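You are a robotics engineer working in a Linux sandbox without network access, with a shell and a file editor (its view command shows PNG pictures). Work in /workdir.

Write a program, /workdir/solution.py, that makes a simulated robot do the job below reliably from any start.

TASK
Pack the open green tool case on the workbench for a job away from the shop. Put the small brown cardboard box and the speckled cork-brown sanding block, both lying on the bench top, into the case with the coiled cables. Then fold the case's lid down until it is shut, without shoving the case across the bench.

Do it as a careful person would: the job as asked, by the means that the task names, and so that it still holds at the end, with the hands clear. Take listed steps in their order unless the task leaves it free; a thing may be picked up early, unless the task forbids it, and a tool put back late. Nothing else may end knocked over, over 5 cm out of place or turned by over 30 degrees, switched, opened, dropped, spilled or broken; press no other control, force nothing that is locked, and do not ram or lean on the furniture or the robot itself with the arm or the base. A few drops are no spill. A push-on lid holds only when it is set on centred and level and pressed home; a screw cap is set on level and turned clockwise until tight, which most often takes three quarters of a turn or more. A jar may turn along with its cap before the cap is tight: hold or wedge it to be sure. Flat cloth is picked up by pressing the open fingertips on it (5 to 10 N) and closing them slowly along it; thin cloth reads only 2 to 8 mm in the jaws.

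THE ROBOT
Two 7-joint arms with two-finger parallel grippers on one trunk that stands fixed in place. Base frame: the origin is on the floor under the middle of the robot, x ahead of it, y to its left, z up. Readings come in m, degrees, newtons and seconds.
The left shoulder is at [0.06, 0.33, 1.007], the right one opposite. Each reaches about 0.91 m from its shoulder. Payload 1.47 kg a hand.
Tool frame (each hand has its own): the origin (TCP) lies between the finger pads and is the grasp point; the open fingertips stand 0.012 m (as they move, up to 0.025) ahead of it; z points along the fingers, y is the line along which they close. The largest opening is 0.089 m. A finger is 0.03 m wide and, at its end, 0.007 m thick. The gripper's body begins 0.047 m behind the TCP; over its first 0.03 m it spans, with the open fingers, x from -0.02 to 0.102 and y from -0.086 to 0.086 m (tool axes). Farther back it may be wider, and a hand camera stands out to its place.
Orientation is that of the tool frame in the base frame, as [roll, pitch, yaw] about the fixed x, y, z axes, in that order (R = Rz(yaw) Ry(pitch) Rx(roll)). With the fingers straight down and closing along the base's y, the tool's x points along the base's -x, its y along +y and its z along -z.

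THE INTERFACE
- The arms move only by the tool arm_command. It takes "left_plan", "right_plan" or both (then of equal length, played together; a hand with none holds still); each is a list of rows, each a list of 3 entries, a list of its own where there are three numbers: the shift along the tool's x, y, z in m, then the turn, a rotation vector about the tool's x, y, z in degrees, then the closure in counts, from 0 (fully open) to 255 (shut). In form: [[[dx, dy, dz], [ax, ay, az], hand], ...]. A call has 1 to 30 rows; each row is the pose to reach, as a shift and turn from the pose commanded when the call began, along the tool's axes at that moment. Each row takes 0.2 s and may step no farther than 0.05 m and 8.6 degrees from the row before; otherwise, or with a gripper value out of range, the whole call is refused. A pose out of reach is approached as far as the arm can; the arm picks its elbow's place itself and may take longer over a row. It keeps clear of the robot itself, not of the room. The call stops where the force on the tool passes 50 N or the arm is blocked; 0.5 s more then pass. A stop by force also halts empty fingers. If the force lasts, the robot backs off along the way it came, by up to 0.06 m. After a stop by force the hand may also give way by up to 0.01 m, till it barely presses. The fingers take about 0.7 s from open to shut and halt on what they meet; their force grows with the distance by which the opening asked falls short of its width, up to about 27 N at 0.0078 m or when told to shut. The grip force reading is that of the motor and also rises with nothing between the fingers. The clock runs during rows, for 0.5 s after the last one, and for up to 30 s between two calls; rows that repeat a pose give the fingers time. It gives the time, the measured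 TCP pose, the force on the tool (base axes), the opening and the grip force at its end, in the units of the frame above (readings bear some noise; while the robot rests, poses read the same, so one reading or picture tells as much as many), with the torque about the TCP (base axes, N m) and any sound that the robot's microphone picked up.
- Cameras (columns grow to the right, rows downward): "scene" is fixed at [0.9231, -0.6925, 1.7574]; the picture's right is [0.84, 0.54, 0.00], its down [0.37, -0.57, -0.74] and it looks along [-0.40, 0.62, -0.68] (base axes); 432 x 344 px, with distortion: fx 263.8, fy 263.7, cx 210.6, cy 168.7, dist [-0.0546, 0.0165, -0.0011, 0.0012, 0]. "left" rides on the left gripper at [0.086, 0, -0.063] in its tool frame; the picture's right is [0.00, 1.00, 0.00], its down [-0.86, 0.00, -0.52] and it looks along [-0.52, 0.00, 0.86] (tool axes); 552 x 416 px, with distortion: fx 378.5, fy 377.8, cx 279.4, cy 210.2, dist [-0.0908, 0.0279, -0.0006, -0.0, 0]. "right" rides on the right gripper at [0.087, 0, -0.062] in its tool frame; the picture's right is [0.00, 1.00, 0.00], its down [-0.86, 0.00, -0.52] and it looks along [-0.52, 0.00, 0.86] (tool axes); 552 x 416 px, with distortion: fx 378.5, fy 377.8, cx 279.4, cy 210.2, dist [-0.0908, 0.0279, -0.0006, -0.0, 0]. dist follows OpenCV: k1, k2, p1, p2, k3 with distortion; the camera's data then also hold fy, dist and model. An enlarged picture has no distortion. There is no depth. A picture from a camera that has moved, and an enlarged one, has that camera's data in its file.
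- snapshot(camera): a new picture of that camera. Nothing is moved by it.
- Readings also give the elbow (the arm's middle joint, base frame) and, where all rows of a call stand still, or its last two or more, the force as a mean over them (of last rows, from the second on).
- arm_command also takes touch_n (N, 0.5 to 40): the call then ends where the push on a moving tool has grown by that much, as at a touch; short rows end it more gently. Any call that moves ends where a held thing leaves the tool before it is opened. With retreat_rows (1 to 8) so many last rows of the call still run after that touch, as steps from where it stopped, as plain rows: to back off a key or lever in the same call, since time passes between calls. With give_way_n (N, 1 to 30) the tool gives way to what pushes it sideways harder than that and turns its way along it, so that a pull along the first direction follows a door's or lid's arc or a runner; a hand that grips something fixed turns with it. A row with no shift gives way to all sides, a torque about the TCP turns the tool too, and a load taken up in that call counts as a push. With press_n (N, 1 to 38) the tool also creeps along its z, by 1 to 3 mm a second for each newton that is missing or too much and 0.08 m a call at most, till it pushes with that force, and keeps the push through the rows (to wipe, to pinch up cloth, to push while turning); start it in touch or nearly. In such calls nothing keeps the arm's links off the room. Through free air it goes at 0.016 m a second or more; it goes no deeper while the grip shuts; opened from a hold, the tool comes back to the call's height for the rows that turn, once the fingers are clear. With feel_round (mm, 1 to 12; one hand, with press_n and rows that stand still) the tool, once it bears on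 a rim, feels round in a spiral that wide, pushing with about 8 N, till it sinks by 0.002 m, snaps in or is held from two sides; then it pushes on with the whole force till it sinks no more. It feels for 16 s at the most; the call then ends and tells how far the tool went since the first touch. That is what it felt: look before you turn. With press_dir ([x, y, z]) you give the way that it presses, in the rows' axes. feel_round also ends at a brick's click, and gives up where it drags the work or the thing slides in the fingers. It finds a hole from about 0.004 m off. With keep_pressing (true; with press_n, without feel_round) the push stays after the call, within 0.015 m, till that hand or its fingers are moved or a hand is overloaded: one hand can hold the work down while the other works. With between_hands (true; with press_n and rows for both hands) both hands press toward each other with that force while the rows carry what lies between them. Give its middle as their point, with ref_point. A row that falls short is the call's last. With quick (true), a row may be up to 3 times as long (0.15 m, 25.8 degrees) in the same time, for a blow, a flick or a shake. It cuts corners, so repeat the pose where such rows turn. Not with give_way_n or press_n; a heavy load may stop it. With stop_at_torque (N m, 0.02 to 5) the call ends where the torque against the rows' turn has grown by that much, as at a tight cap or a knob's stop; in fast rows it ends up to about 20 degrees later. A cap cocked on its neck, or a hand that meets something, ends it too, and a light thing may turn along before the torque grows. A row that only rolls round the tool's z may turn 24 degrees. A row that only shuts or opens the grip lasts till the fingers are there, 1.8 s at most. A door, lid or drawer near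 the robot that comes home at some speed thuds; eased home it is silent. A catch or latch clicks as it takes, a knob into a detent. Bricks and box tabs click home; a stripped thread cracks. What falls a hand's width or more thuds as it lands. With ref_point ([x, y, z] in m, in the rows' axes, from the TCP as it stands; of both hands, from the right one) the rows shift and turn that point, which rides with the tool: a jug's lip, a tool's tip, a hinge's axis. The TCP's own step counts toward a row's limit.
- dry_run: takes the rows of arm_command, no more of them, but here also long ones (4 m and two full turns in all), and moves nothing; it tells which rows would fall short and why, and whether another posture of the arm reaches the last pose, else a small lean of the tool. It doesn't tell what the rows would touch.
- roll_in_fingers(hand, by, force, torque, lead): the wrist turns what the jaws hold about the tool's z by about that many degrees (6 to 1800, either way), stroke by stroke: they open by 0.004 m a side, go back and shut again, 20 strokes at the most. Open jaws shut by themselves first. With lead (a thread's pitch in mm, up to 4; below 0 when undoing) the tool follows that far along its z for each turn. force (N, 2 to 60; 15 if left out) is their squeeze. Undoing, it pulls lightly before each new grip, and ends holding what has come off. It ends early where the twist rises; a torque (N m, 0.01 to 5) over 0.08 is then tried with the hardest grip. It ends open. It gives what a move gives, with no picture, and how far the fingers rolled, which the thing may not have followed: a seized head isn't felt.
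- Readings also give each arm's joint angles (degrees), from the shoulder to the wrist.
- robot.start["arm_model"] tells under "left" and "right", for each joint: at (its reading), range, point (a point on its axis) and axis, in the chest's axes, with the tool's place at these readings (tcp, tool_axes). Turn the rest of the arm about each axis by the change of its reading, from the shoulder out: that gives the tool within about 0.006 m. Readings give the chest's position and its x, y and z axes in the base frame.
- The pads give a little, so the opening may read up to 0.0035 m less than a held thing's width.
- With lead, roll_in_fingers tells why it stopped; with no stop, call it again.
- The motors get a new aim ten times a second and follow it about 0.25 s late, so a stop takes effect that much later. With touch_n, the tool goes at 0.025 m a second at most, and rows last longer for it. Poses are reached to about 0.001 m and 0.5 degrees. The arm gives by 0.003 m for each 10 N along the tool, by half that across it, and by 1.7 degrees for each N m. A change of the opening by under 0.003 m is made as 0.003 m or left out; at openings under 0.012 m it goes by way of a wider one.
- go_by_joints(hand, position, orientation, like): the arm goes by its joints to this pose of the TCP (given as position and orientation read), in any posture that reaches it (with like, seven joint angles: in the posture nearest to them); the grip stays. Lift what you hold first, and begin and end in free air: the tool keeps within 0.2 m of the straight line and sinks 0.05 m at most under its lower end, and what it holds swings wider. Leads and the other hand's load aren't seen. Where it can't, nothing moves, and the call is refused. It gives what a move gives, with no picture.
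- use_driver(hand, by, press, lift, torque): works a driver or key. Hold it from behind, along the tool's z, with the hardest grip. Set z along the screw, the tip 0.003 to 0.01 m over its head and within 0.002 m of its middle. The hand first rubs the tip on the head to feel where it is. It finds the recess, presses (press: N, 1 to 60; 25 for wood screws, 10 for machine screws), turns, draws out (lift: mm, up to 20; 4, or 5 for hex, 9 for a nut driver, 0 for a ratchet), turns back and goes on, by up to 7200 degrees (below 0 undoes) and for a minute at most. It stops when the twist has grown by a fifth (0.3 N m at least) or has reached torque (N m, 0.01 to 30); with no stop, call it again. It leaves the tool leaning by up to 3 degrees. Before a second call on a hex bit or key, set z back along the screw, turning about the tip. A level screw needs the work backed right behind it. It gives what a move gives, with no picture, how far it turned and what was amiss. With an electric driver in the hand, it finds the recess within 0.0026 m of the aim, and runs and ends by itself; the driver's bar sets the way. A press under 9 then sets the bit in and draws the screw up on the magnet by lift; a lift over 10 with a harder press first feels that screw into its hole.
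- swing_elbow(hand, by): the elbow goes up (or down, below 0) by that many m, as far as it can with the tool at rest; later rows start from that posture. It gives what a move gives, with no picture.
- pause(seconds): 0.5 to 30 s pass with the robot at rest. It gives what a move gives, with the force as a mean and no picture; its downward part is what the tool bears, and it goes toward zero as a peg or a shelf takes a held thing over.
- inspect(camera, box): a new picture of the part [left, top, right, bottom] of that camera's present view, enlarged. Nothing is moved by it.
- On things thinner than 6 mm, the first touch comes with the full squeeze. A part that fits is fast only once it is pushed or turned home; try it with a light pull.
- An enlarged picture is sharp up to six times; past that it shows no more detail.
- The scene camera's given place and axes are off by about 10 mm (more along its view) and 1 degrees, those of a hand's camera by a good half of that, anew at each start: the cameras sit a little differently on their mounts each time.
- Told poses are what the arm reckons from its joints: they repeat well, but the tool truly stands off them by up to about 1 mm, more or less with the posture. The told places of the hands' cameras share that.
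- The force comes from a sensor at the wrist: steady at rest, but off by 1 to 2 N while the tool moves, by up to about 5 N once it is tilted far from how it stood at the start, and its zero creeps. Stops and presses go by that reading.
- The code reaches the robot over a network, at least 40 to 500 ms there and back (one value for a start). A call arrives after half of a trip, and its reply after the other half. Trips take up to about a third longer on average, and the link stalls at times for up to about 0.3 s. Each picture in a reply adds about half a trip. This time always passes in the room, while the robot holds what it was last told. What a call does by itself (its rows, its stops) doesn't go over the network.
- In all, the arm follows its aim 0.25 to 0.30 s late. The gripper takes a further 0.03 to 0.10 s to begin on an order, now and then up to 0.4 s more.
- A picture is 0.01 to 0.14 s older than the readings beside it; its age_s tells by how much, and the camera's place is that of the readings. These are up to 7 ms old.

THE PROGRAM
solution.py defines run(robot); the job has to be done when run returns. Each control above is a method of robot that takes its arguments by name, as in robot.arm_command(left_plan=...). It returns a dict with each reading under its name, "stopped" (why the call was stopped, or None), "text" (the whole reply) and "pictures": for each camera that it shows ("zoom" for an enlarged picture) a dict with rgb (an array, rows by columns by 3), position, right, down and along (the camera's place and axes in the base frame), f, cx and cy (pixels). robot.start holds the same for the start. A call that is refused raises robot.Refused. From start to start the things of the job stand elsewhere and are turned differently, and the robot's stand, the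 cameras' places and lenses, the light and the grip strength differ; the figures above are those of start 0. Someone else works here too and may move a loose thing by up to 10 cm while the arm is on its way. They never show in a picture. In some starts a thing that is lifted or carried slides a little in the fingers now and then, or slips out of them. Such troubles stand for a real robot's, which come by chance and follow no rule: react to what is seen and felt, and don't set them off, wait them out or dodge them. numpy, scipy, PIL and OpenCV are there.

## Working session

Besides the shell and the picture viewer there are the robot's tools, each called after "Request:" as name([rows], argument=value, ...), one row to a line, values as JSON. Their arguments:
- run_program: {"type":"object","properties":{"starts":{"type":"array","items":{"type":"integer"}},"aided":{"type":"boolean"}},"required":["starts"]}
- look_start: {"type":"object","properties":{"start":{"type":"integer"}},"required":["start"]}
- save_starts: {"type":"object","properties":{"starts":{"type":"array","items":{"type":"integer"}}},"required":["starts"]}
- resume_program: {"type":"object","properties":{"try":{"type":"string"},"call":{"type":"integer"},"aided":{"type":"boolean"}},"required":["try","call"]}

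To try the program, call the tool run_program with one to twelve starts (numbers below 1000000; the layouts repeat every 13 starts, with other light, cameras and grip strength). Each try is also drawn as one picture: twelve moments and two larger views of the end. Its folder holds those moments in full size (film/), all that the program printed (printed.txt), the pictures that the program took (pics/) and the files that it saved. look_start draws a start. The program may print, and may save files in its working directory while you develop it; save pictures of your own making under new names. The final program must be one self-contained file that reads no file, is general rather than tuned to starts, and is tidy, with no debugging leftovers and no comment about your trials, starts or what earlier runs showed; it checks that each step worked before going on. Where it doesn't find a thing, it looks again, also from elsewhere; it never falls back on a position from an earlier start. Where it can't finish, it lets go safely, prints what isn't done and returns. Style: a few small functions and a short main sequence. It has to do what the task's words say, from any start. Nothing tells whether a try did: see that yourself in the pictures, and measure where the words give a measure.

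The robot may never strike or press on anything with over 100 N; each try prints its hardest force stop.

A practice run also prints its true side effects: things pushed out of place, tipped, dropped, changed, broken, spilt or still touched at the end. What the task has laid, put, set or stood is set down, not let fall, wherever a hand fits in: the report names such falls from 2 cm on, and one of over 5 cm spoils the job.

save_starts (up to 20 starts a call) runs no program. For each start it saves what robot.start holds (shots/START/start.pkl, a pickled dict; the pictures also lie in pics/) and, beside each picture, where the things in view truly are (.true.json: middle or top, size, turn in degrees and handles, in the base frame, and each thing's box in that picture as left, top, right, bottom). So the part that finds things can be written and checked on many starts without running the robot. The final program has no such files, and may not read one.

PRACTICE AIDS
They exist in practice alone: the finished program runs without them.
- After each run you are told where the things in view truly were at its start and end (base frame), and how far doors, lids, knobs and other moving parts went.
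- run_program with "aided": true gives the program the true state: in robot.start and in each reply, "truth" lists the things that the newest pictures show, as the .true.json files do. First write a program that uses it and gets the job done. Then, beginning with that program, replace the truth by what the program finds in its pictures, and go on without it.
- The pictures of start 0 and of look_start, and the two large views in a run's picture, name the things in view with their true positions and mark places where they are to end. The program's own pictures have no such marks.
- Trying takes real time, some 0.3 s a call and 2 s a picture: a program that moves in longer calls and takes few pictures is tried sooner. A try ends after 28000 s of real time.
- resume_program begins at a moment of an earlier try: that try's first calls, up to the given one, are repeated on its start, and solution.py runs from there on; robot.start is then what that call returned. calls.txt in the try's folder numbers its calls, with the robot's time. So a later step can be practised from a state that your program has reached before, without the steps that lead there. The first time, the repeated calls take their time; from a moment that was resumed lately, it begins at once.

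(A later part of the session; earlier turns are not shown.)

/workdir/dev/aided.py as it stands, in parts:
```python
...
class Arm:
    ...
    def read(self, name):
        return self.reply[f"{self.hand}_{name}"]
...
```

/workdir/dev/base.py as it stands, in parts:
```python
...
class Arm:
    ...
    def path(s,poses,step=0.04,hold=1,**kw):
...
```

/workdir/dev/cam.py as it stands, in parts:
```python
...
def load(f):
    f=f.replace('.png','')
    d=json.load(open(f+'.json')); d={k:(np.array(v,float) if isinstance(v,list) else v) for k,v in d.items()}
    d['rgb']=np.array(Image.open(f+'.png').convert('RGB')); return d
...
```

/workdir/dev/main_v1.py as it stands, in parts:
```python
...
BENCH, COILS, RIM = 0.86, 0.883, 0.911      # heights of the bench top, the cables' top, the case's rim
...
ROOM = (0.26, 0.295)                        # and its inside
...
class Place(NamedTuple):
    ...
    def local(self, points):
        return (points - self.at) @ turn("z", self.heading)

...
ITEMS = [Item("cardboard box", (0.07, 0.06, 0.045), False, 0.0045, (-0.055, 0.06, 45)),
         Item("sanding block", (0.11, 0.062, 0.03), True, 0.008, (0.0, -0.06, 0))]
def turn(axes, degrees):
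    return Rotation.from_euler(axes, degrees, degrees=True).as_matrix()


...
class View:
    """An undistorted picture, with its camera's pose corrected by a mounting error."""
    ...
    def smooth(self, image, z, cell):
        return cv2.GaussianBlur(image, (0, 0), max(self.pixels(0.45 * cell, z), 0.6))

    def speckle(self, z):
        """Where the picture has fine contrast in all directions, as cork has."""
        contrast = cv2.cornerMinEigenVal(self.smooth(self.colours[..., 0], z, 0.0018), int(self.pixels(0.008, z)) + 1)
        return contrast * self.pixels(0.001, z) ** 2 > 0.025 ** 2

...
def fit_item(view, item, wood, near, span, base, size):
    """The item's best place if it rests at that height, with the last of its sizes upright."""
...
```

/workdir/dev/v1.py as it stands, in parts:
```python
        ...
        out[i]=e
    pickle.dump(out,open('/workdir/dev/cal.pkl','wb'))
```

View /workdir/pics/m4.png

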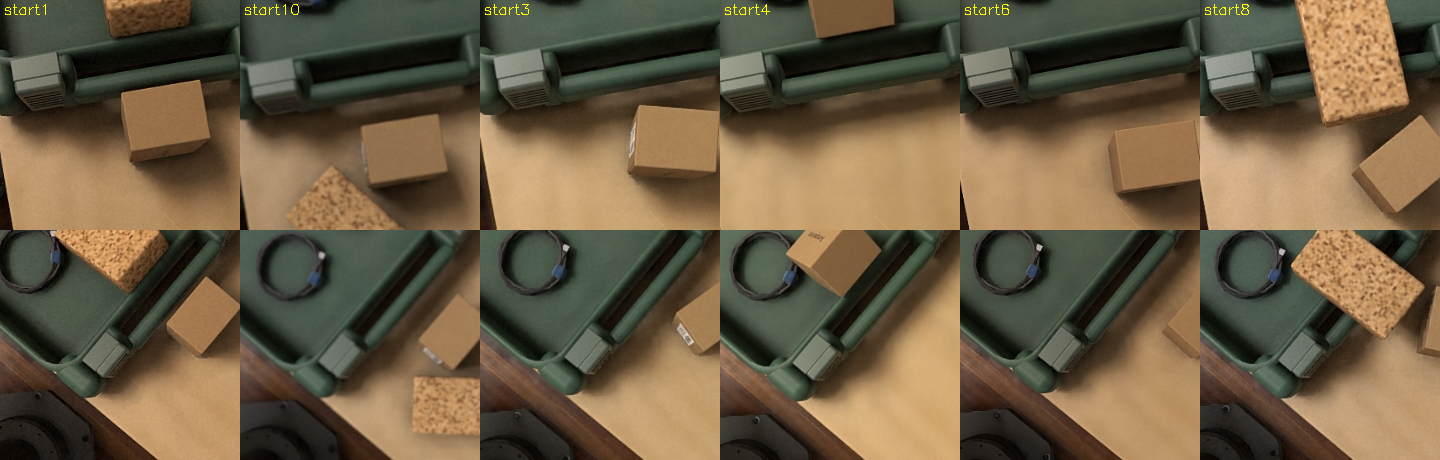

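```bash
cd /workdir && cat > dev/see.py <<'E'
import itertools, sys
from typing import NamedTuple
import cv2, numpy as np
from scipy.spatial.transform import Rotation
sys.path.insert(0,'/workdir/dev')
import main_v1 as old
from main_v1 import BENCH, COILS, RIM, ITEMS, turn, View, ROOM

class Place(NamedTuple):
    at: np.ndarray
    axes: np.ndarray
    size: np.ndarray = np.zeros(3)
    score: float = 0.0

GRID = np.array(list(itertools.product((-1, 0, 1), repeat=3)), float)
FACES, EDGES, CORNERS = (GRID[abs(GRID).sum(1) == n] for n in (1, 2, 3))

def project(view, points):
    p = (points - view.position) @ (view.lens @ view.axes.T).T
    return (p[..., :2] / p[..., 2:]).astype(np.float32)

def sample(image, px):
    out = cv2.remap(image, px.reshape(len(px), -1, 2), None, cv2.INTER_LINEAR, borderMode=cv2.BORDER_REPLICATE)
    return out.reshape(px.shape[:-1] + image.shape[2:])

def material(view, item, wood, z=0.9):
    _, red, yellow = cv2.split(view.smooth(view.colours, z, 0.003) - wood)
    brown = np.clip((red - P['r0']) / P['rw'], 0, 1) * (red < P['r1']) * (yellow > -0.05) * (yellow < 0.2)
    return (brown * (view.speckle(z) == item.speckled)).astype(np.float32)

P = dict(r0=0.005, rw=0.02, r1=0.15, half=0.05, base=0.35, wm=1.0)

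def likeness(view, image, stuff, size, at, axes, slack):
    half = np.array(size) / 2
    eye = np.einsum("ni,nij->nj", view.position - at, axes)
    put = lambda local: project(view, at[:, None] + (local.reshape(-1, 3) * half) @ axes.transpose(0, 2, 1)).reshape(len(at), *local.shape[:-1], 2)
    line = put(EDGES[:, None] + (EDGES == 0)[:, None] * np.linspace(-0.85, 0.85, 8)[:, None])   # n,12,8,2
    run = line[:, :, -1] - line[:, :, 0]
    length = np.linalg.norm(run, axis=-1)
    across = (run[..., ::-1] * np.float32([1, -1]) / (length[..., None] + 1e-3))[:, :, None] * np.float32(slack)
    c = [sample(image, line + k * across).reshape(len(at), 12, 2, 4, 3).mean(3) for k in (-3, -1, 1, 3)]
    s = [np.linalg.norm(b - a, axis=-1) for a, b in zip(c, c[1:])]
    step = np.maximum(s[1] - np.minimum(s[0], s[2]), 0)
    resp = (step / (step + P['half'])).mean(-1)
    fronts = (eye[:, None] * EDGES > half).sum(-1)
    w = (fronts > 0) * length
    edge = (w * resp).sum(1) / w.sum(1)
    face = put(FACES[:, None] + (FACES == 0)[:, None] * GRID * 0.7)
    area = np.maximum(eye @ FACES.T - abs(FACES) @ half, 0) / (abs(FACES) @ half)
    fill = (sample(stuff, face).mean(-1) * area).sum(1) / area.sum(1)
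    return edge * (0.2 + 0.8 * fill) , edge, fill

def fit(views, item, wood, seeds, rounds=14, chains=12, trials=40, wide=1.0):
    rng = np.random.default_rng(0)
    maps = [(v, v.smooth(v.colours * np.float32([1, 3, 2]), 0.9, 0.002), material(v, item, wood)) for v in views]
    at = np.repeat([s.at for s in seeds], chains, 0); axes = np.repeat([s.axes for s in seeds], chains, 0)
    for spread in np.geomspace(wide, 0.03, rounds):
        n = len(at)
        j = rng.normal(size=(n, trials, 6)) * spread * (rng.random((n, trials, 6)) < 0.6); j[:, 0] = 0
        A = (at[:, None] + 0.015 * j[..., :3]).reshape(-1, 3)
        R = (axes[:, None] @ Rotation.from_rotvec(0.5 * j[..., 3:].reshape(-1, 3)).as_matrix().reshape(n, trials, 3, 3)).reshape(-1, 3, 3)
        sc = np.mean([likeness(v, im, st, item.size, A, R, 1.2 + 5 * spread)[0] for v, im, st in maps], 0).reshape(n, trials)
        k = sc.argmax(1) + trials * np.arange(n)
        best = sc.max(1)
        keep = np.argsort(-best)[:max(4, int(n * 0.8))]
        at, axes, best = A[k][keep], R[k][keep], best[keep]
    return Place(at[0], axes[0], item.size, best[0]), [[round(float(x[0]),2) for x in likeness(v, im, st, item.size, at[:1], axes[:1], 1.35)] for v, im, st in maps]

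def seeds_of(view, item, wood, case):
    a, b, c = item.size
    height = view.position[2] - BENCH
    middle = view.position - view.axes[:, 2] * height / view.axes[2, 2]
    out = []
    for size, frame in ((a, b, c), np.eye(3)), ((a, c, b), turn("x", 90)), ((b, c, a), np.array([[0, 1, 0], [0, 0, 1], [1, 0, 0.]])):
        for near, span, base in (middle, 0.7 * height, BENCH), (case.at, 0.18, COILS):
            p = old.fit_item(view, item, wood, near, span, base, size)
            out.append(Place(p.at - [0, 0, size[2] / 2], turn("z", p.heading) @ frame, item.size, p.score))
    return out

def draw(view, place, colour=(0,255,0), im=None):
    im = view.rgb[..., ::-1].copy() if im is None else im
    half = np.array(place.size) / 2
    eye = (view.position - place.at) @ place.axes
    for e in EDGES:
        if (eye * e > half).any():
            a, b = project(view, place.at + np.array([(e + s * (e == 0)) * half for s in (-1, 1)]) @ place.axes.T)
            cv2.line(im, tuple(int(x*16) for x in a), tuple(int(x*16) for x in b), colour, 1, cv2.LINE_AA, 4)
    return im
E
cat > dev/ts.py <<'E'
import sys,glob,pickle,time
sys.path.insert(0,'/workdir/dev')
from see import *
import see
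def samples():
    for f in sorted(glob.glob('/workdir/runs/014_*/drops.pkl')):
        for d in pickle.load(open(f,'rb')):
            t=[t for s in d['shots'] for t in (s[1] or []) if t['name']==d['item']][0]
            yield f.split('/')[-2][9:]+d['item'][:1], [i for i in ITEMS if i.name==d['item']][0], [View(s[0],d['error']) for s in d['shots']], d['wood'], old.Place(*d['case']), t
if __name__=='__main__':
    ims=[]
    for name,item,views,wood,case,t in samples():
        t0=time.time(); seeds=seeds_of(views[1],item,wood,case); t1=time.time()
        p,det=fit([views[1],views[0]],item,wood,seeds); t2=time.time()
        tilt=np.degrees(np.arccos(abs(p.axes[2,2])))
        print(name,'seed %.2f'%max(s.score for s in seeds),'score %.2f'%p.score,det,'err',np.round((p.at-t['centre'])*1000).astype(int),'tilt %d/%d'%(tilt,t['tilt']),'%.1fs %.1fs'%(t1-t0,t2-t1),flush=True)
        for v in views[1],views[0]:
            c=np.clip(project(v,np.array(t['centre'])).astype(int),100,(452,316))
            ims.append(draw(v,p)[c[1]-100:c[1]+100,c[0]-100:c[0]+100])
    while len(ims)%8: ims.append(ims[0]*0)
    cv2.imwrite('/workdir/pics/m5.png',np.vstack([np.hstack(ims[i:i+8]) for i in range(0,len(ims),8)]))
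E
python dev/ts.py
```

```text
0c seed 0.76 score 0.78 [[0.79, 0.87, 0.89], [0.78, 0.85, 0.89]] err [ 1 -1  0] tilt 8/0 1.1s 0.6s
0s seed 0.69 score 0.87 [[0.88, 0.88, 1.0], [0.85, 0.87, 0.98]] err [ 1  1 -5] tilt 9/5 1.1s 0.6s
1s seed 0.78 score 0.91 [[0.92, 0.92, 1.0], [0.91, 0.91, 1.0]] err [-2  1 -3] tilt 7/3 1.2s 0.7s
1c seed 0.86 score 0.84 [[0.86, 0.86, 1.0], [0.82, 0.83, 0.99]] err [ 3 -5 -6] tilt 81/90 1.0s 0.6s
10c seed 0.83 score 0.82 [[0.84, 0.84, 1.0], [0.8, 0.8, 1.0]] err [ 1 -8 -3] tilt 78/90 0.9s 0.6s
10s seed 0.73 score 0.83 [[0.83, 0.83, 1.0], [0.83, 0.83, 1.0]] err [0 0 0] tilt 40/39 1.2s 0.7s
2c seed 0.73 score 0.75 [[0.76, 0.84, 0.88], [0.74, 0.82, 0.88]] err [ 4 -4 -9] tilt 12/0 1.0s 0.6s
2s seed 0.67 score 0.91 [[0.92, 0.92, 1.0], [0.9, 0.9, 1.0]] err [ 1  1 -6] tilt 5/3 1.2s 0.6s
3c seed 0.75 score 0.72 [[0.75, 0.75, 1.0], [0.7, 0.7, 1.0]] err [  6 -10 -15] tilt 79/90 1.0s 0.6s
4c seed 0.84 score 0.79 [[0.81, 0.89, 0.88], [0.78, 0.86, 0.89]] err [-2 -1 -8] tilt 8/47 1.0s 0.6s
4s seed 0.86 score 0.85 [[0.88, 0.88, 1.0], [0.82, 0.83, 1.0]] err [ 3  0 -9] tilt 8/0 1.1s 0.6s
5c seed 0.82 score 0.81 [[0.8, 0.88, 0.89], [0.82, 0.9, 0.89]] err [ 0 -2 -8] tilt 7/51 1.0s 0.7s
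5s seed 0.76 score 0.84 [[0.84, 0.84, 1.0], [0.84, 0.84, 1.0]] err [  1  -3 -15] tilt 7/0 1.2s 0.6s
6c seed 0.74 score 0.73 [[0.76, 0.76, 1.0], [0.7, 0.7, 1.0]] err [ 0  0 -5] tilt 89/90 1.0s 0.6s
8s seed 0.72 score 0.90 [[0.91, 0.91, 1.0], [0.89, 0.89, 1.0]] err [-1  1 -3] tilt 6/3 1.2s 0.6s
8c seed 0.76 score 0.73 [[0.75, 0.75, 1.0], [0.71, 0.73, 0.96]] err [ 0 -7 -4] tilt 80/90 1.0s 0.6s
9c seed 0.67 score 0.75 [[0.75, 0.82, 0.89], [0.75, 0.82, 0.89]] err [ 2 -4 -6] tilt 13/0 1.0s 0.6s
```

```bash
cd /workdir && python - <<'E'
import re
s=open('dev/see.py').read()
a=s.index("    fronts = "); b=s.index("def fit(")
s=s[:a]+'''    face = put(FACES[:, None] + (FACES == 0)[:, None] * GRID * 0.7)
    area = (np.maximum(eye @ FACES.T - abs(FACES) @ half, 0) / (abs(FACES) @ half)) ** P['pw']
    area /= area.sum(1, keepdims=True)
    edge = np.exp(np.log(resp + P['fl']) @ (EDGES @ FACES.T == 1) / 4)
    fill = sample(stuff, face).mean(-1)
    return (area * edge * (0.2 + 0.8 * fill)).sum(1), (area * edge).sum(1), (area * fill).sum(1)

'''+s[b:]
s=s.replace("P = dict(","P = dict(pw=1.5, fl=0.1, s0=0.8, ").replace("1.2 + 5 * spread","P['s0'] + 5 * spread").replace("half=0.05","half=0.08")
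open('dev/see.py','w').write(s)
t=open('dev/ts.py').read()
t=t.replace("p,det=fit([views[1],views[0]]","other=partner(views,t); p,det=fit([views[1],other]").replace("for v in views[1],views[0]:","for v in views[1],other:")
t=t.replace("if __name__","""def partner(views,t):
    ok=[v for v in views if (abs(project(v,np.array(t['centre']))-[276,190])<[200,140]).all()]
    return max(ok,key=lambda v:np.linalg.norm(v.position-views[1].position))
if __name__""").replace("'%.1fs %.1fs'%(t1-t0,t2-t1)","'base %.2f'%np.linalg.norm(other.position-views[1].position)")
open('dev/ts.py','w').write(t)
E
python dev/ts.py
```

```text
0c seed 0.76 score 0.72 [[0.81, 0.89, 0.89], [0.8, 0.88, 0.88]] err [-1  0 -2] tilt 1/0 base 0.11
0s seed 0.69 score 0.78 [[0.9, 0.9, 1.0], [0.86, 0.86, 1.0]] err [ 0  0 -6] tilt 8/5 base 0.11
1s seed 0.78 score 0.78 [[0.94, 0.94, 1.0], [0.72, 0.73, 0.99]] err [1 0 1] tilt 8/3 base 0.16
1c seed 0.86 score 0.83 [[0.9, 0.9, 1.0], [0.89, 0.93, 0.94]] err [ 0  1 -3] tilt 89/90 base 0.10
10c seed 0.83 score 0.72 [[0.85, 0.85, 0.99], [0.78, 0.8, 0.95]] err [-2  0 -1] tilt 89/90 base 0.10
10s seed 0.73 score 0.79 [[0.89, 0.91, 0.96], [0.88, 0.88, 1.0]] err [-2 -5 -8] tilt 22/39 base 0.16
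2c seed 0.73 score 0.74 [[0.8, 0.88, 0.89], [0.83, 0.92, 0.88]] err [ 1  0 -2] tilt 2/0 base 0.11
2s seed 0.67 score 0.78 [[0.95, 0.95, 1.0], [0.78, 0.79, 0.99]] err [ 1  0 -6] tilt 4/3 base 0.16
3c seed 0.75 score 0.68 [[0.74, 0.75, 0.98], [0.78, 0.79, 0.98]] err [ 0  1 -2] tilt 89/90 base 0.11
4c seed 0.84 score 0.80 [[0.87, 0.94, 0.91], [0.88, 0.94, 0.91]] err [ 0  0 -2] tilt 47/47 base 0.16
4s seed 0.86 score 0.85 [[0.88, 0.88, 1.0], [0.94, 0.94, 1.0]] err [ 1  1 -6] tilt 1/0 base 0.10
5c seed 0.82 score 0.64 [[0.8, 0.89, 0.88], [0.63, 0.7, 0.89]] err [ 0 -3 -8] tilt 4/51 base 0.16
5s seed 0.76 score 0.76 [[0.83, 0.83, 1.0], [0.87, 0.87, 1.0]] err [-2  0 -4] tilt 5/0 base 0.11
6c seed 0.74 score 0.62 [[0.75, 0.75, 1.0], [0.71, 0.72, 0.98]] err [ 0  0 -5] tilt 89/90 base 0.10
8s seed 0.72 score 0.81 [[0.93, 0.93, 1.0], [0.86, 0.87, 0.99]] err [ 0  1 -6] tilt 5/3 base 0.16
8c seed 0.76 score 0.69 [[0.69, 0.75, 0.89], [0.84, 0.85, 0.98]] err [-1  0  0] tilt 89/90 base 0.10
9c seed 0.67 score 0.68 [[0.72, 0.8, 0.89], [0.8, 0.89, 0.88]] err [1 0 1] tilt 1/0 base 0.11
```

```bash
cd /workdir && python - <<'E'
import pickle,numpy as np
d=pickle.load(open('/workdir/runs/008_start1/log.pkl','rb'))
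for i,e in enumerate(d): print(i,e['tag'],np.round(e['pic']['position'],2),np.round(e['pic']['along'],2),[ (t['name'][:4],t['centre']) for t in e['truth'] if t['name'] in('cardboard box','sanding block')])
E
```

```text
0 start [ 0.19 -0.16  1.39] [ 0.52  0.   -0.86] [('card', [0.509, -0.327, 0.882]), ('sand', [0.622, -0.442, 0.875])]
1 cal [ 0.46 -0.11  1.22] [ 0.42 -0.   -0.91] [('card', [0.509, -0.327, 0.882]), ('sand', [0.622, -0.442, 0.875])]
2 cal [ 0.55 -0.08  1.26] [ 0.42  0.   -0.91] [('card', [0.509, -0.327, 0.882]), ('sand', [0.622, -0.442, 0.875])]
3 cal [ 0.63 -0.23  1.31] [ 0.42 -0.   -0.91] [('card', [0.509, -0.327, 0.882]), ('sand', [0.622, -0.442, 0.875])]
4 cal [ 0.64 -0.42  1.3 ] [ 0.17 -0.   -0.99] [('card', [0.509, -0.327, 0.882]), ('sand', [0.622, -0.442, 0.875])]
5 case [ 0.57 -0.08  1.29] [ 0.02 -0.   -1.  ] [('card', [0.509, -0.327, 0.882]), ('sand', [0.622, -0.442, 0.875])]
6 case [ 0.56 -0.01  1.27] [ 0.03  0.06 -1.  ] [('card', [0.509, -0.327, 0.882]), ('sand', [0.622, -0.442, 0.875])]
7 survey [ 0.62 -0.33  1.32] [ 0.03  0.   -1.  ] [('card', [0.509, -0.327, 0.882]), ('sand', [0.622, -0.442, 0.875])]
8 hover [ 0.52 -0.39  1.09] [-0.02  0.19 -0.98] [('card', [0.509, -0.327, 0.882]), ('sand', [0.622, -0.442, 0.875])]
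9 low [ 0.52 -0.39  1.03] [-0.02  0.19 -0.98] [('card', [0.509, -0.327, 0.882]), ('sand', [0.622, -0.442, 0.875])]
10 held [ 0.52 -0.39  1.08] [-0.02  0.2  -0.98] [('card', [0.51, -0.328, 0.882]), ('sand', [0.622, -0.442, 0.875])]
11 held [ 0.52 -0.39  1.08] [-0.02  0.2  -0.98] [('card', [0.51, -0.328, 0.882]), ('sand', [0.622, -0.442, 0.875])]
12 lost [ 0.52 -0.39  1.16] [-0.02  0.2  -0.98] [('card', [0.51, -0.328, 0.882]), ('sand', [0.622, -0.442, 0.875])]
13 survey [ 0.62 -0.33  1.32] [ 0.03 -0.   -1.  ] [('card', [0.51, -0.328, 0.882]), ('sand', [0.622, -0.442, 0.875])]
14 hover [ 0.65 -0.39  1.08] [-0.1  -0.16 -0.98] [('card', [0.51, -0.328, 0.882]), ('sand', [0.622, -0.442, 0.875])]
15 low [ 0.65 -0.39  1.02] [-0.1  -0.17 -0.98] [('card', [0.51, -0.328, 0.882]), ('sand', [0.622, -0.442, 0.875])]
16 held [ 0.65 -0.39  1.08] [-0.1  -0.17 -0.98] [('card', [0.51, -0.328, 0.882]), ('sand', [0.622, -0.443, 0.974])]
17 held [ 0.65 -0.02  1.08] [-0.19  0.   -0.98] [('card', [0.51, -0.328, 0.882]), ('sand', [0.59, -0.025, 0.974])]
18 down [ 0.65 -0.03  1.  ] [-0.19  0.   -0.98] [('card', [0.51, -0.328, 0.882]), ('sand', [0.59, -0.025, 0.898])]
19 placed [ 0.62 -0.02  1.08] [-0.2  -0.   -0.98] [('card', [0.51, -0.328, 0.882]), ('sand', [0.59, -0.025, 0.898])]
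20 packed [ 0.57 -0.07  1.29] [ 0.01 -0.   -1.  ] [('card', [0.51, -0.328, 0.882]), ('sand', [0.59, -0.025, 0.898])]
21 packed [ 0.56 -0.02  1.27] [ 0.04  0.06 -1.  ] [('card', [0.51, -0.328, 0.882]), ('sand', [0.59, -0.025, 0.898])]
22 knob [0.46 0.47 1.28] [ 0.   -0.96 -0.28] [('card', [0.51, -0.328, 0.882]), ('sand', [0.59, -0.025, 0.898])]
23 shut [ 0.57 -0.07  1.29] [ 0.01  0.   -1.  ] [('card', [0.51, -0.328, 0.882]), ('sand', [0.59, -0.025, 0.898])]
24 shut [ 0.56 -0.02  1.27] [ 0.03  0.06 -1.  ] [('card', [0.51, -0.328, 0.882]), ('sand', [0.59, -0.025, 0.898])]
```

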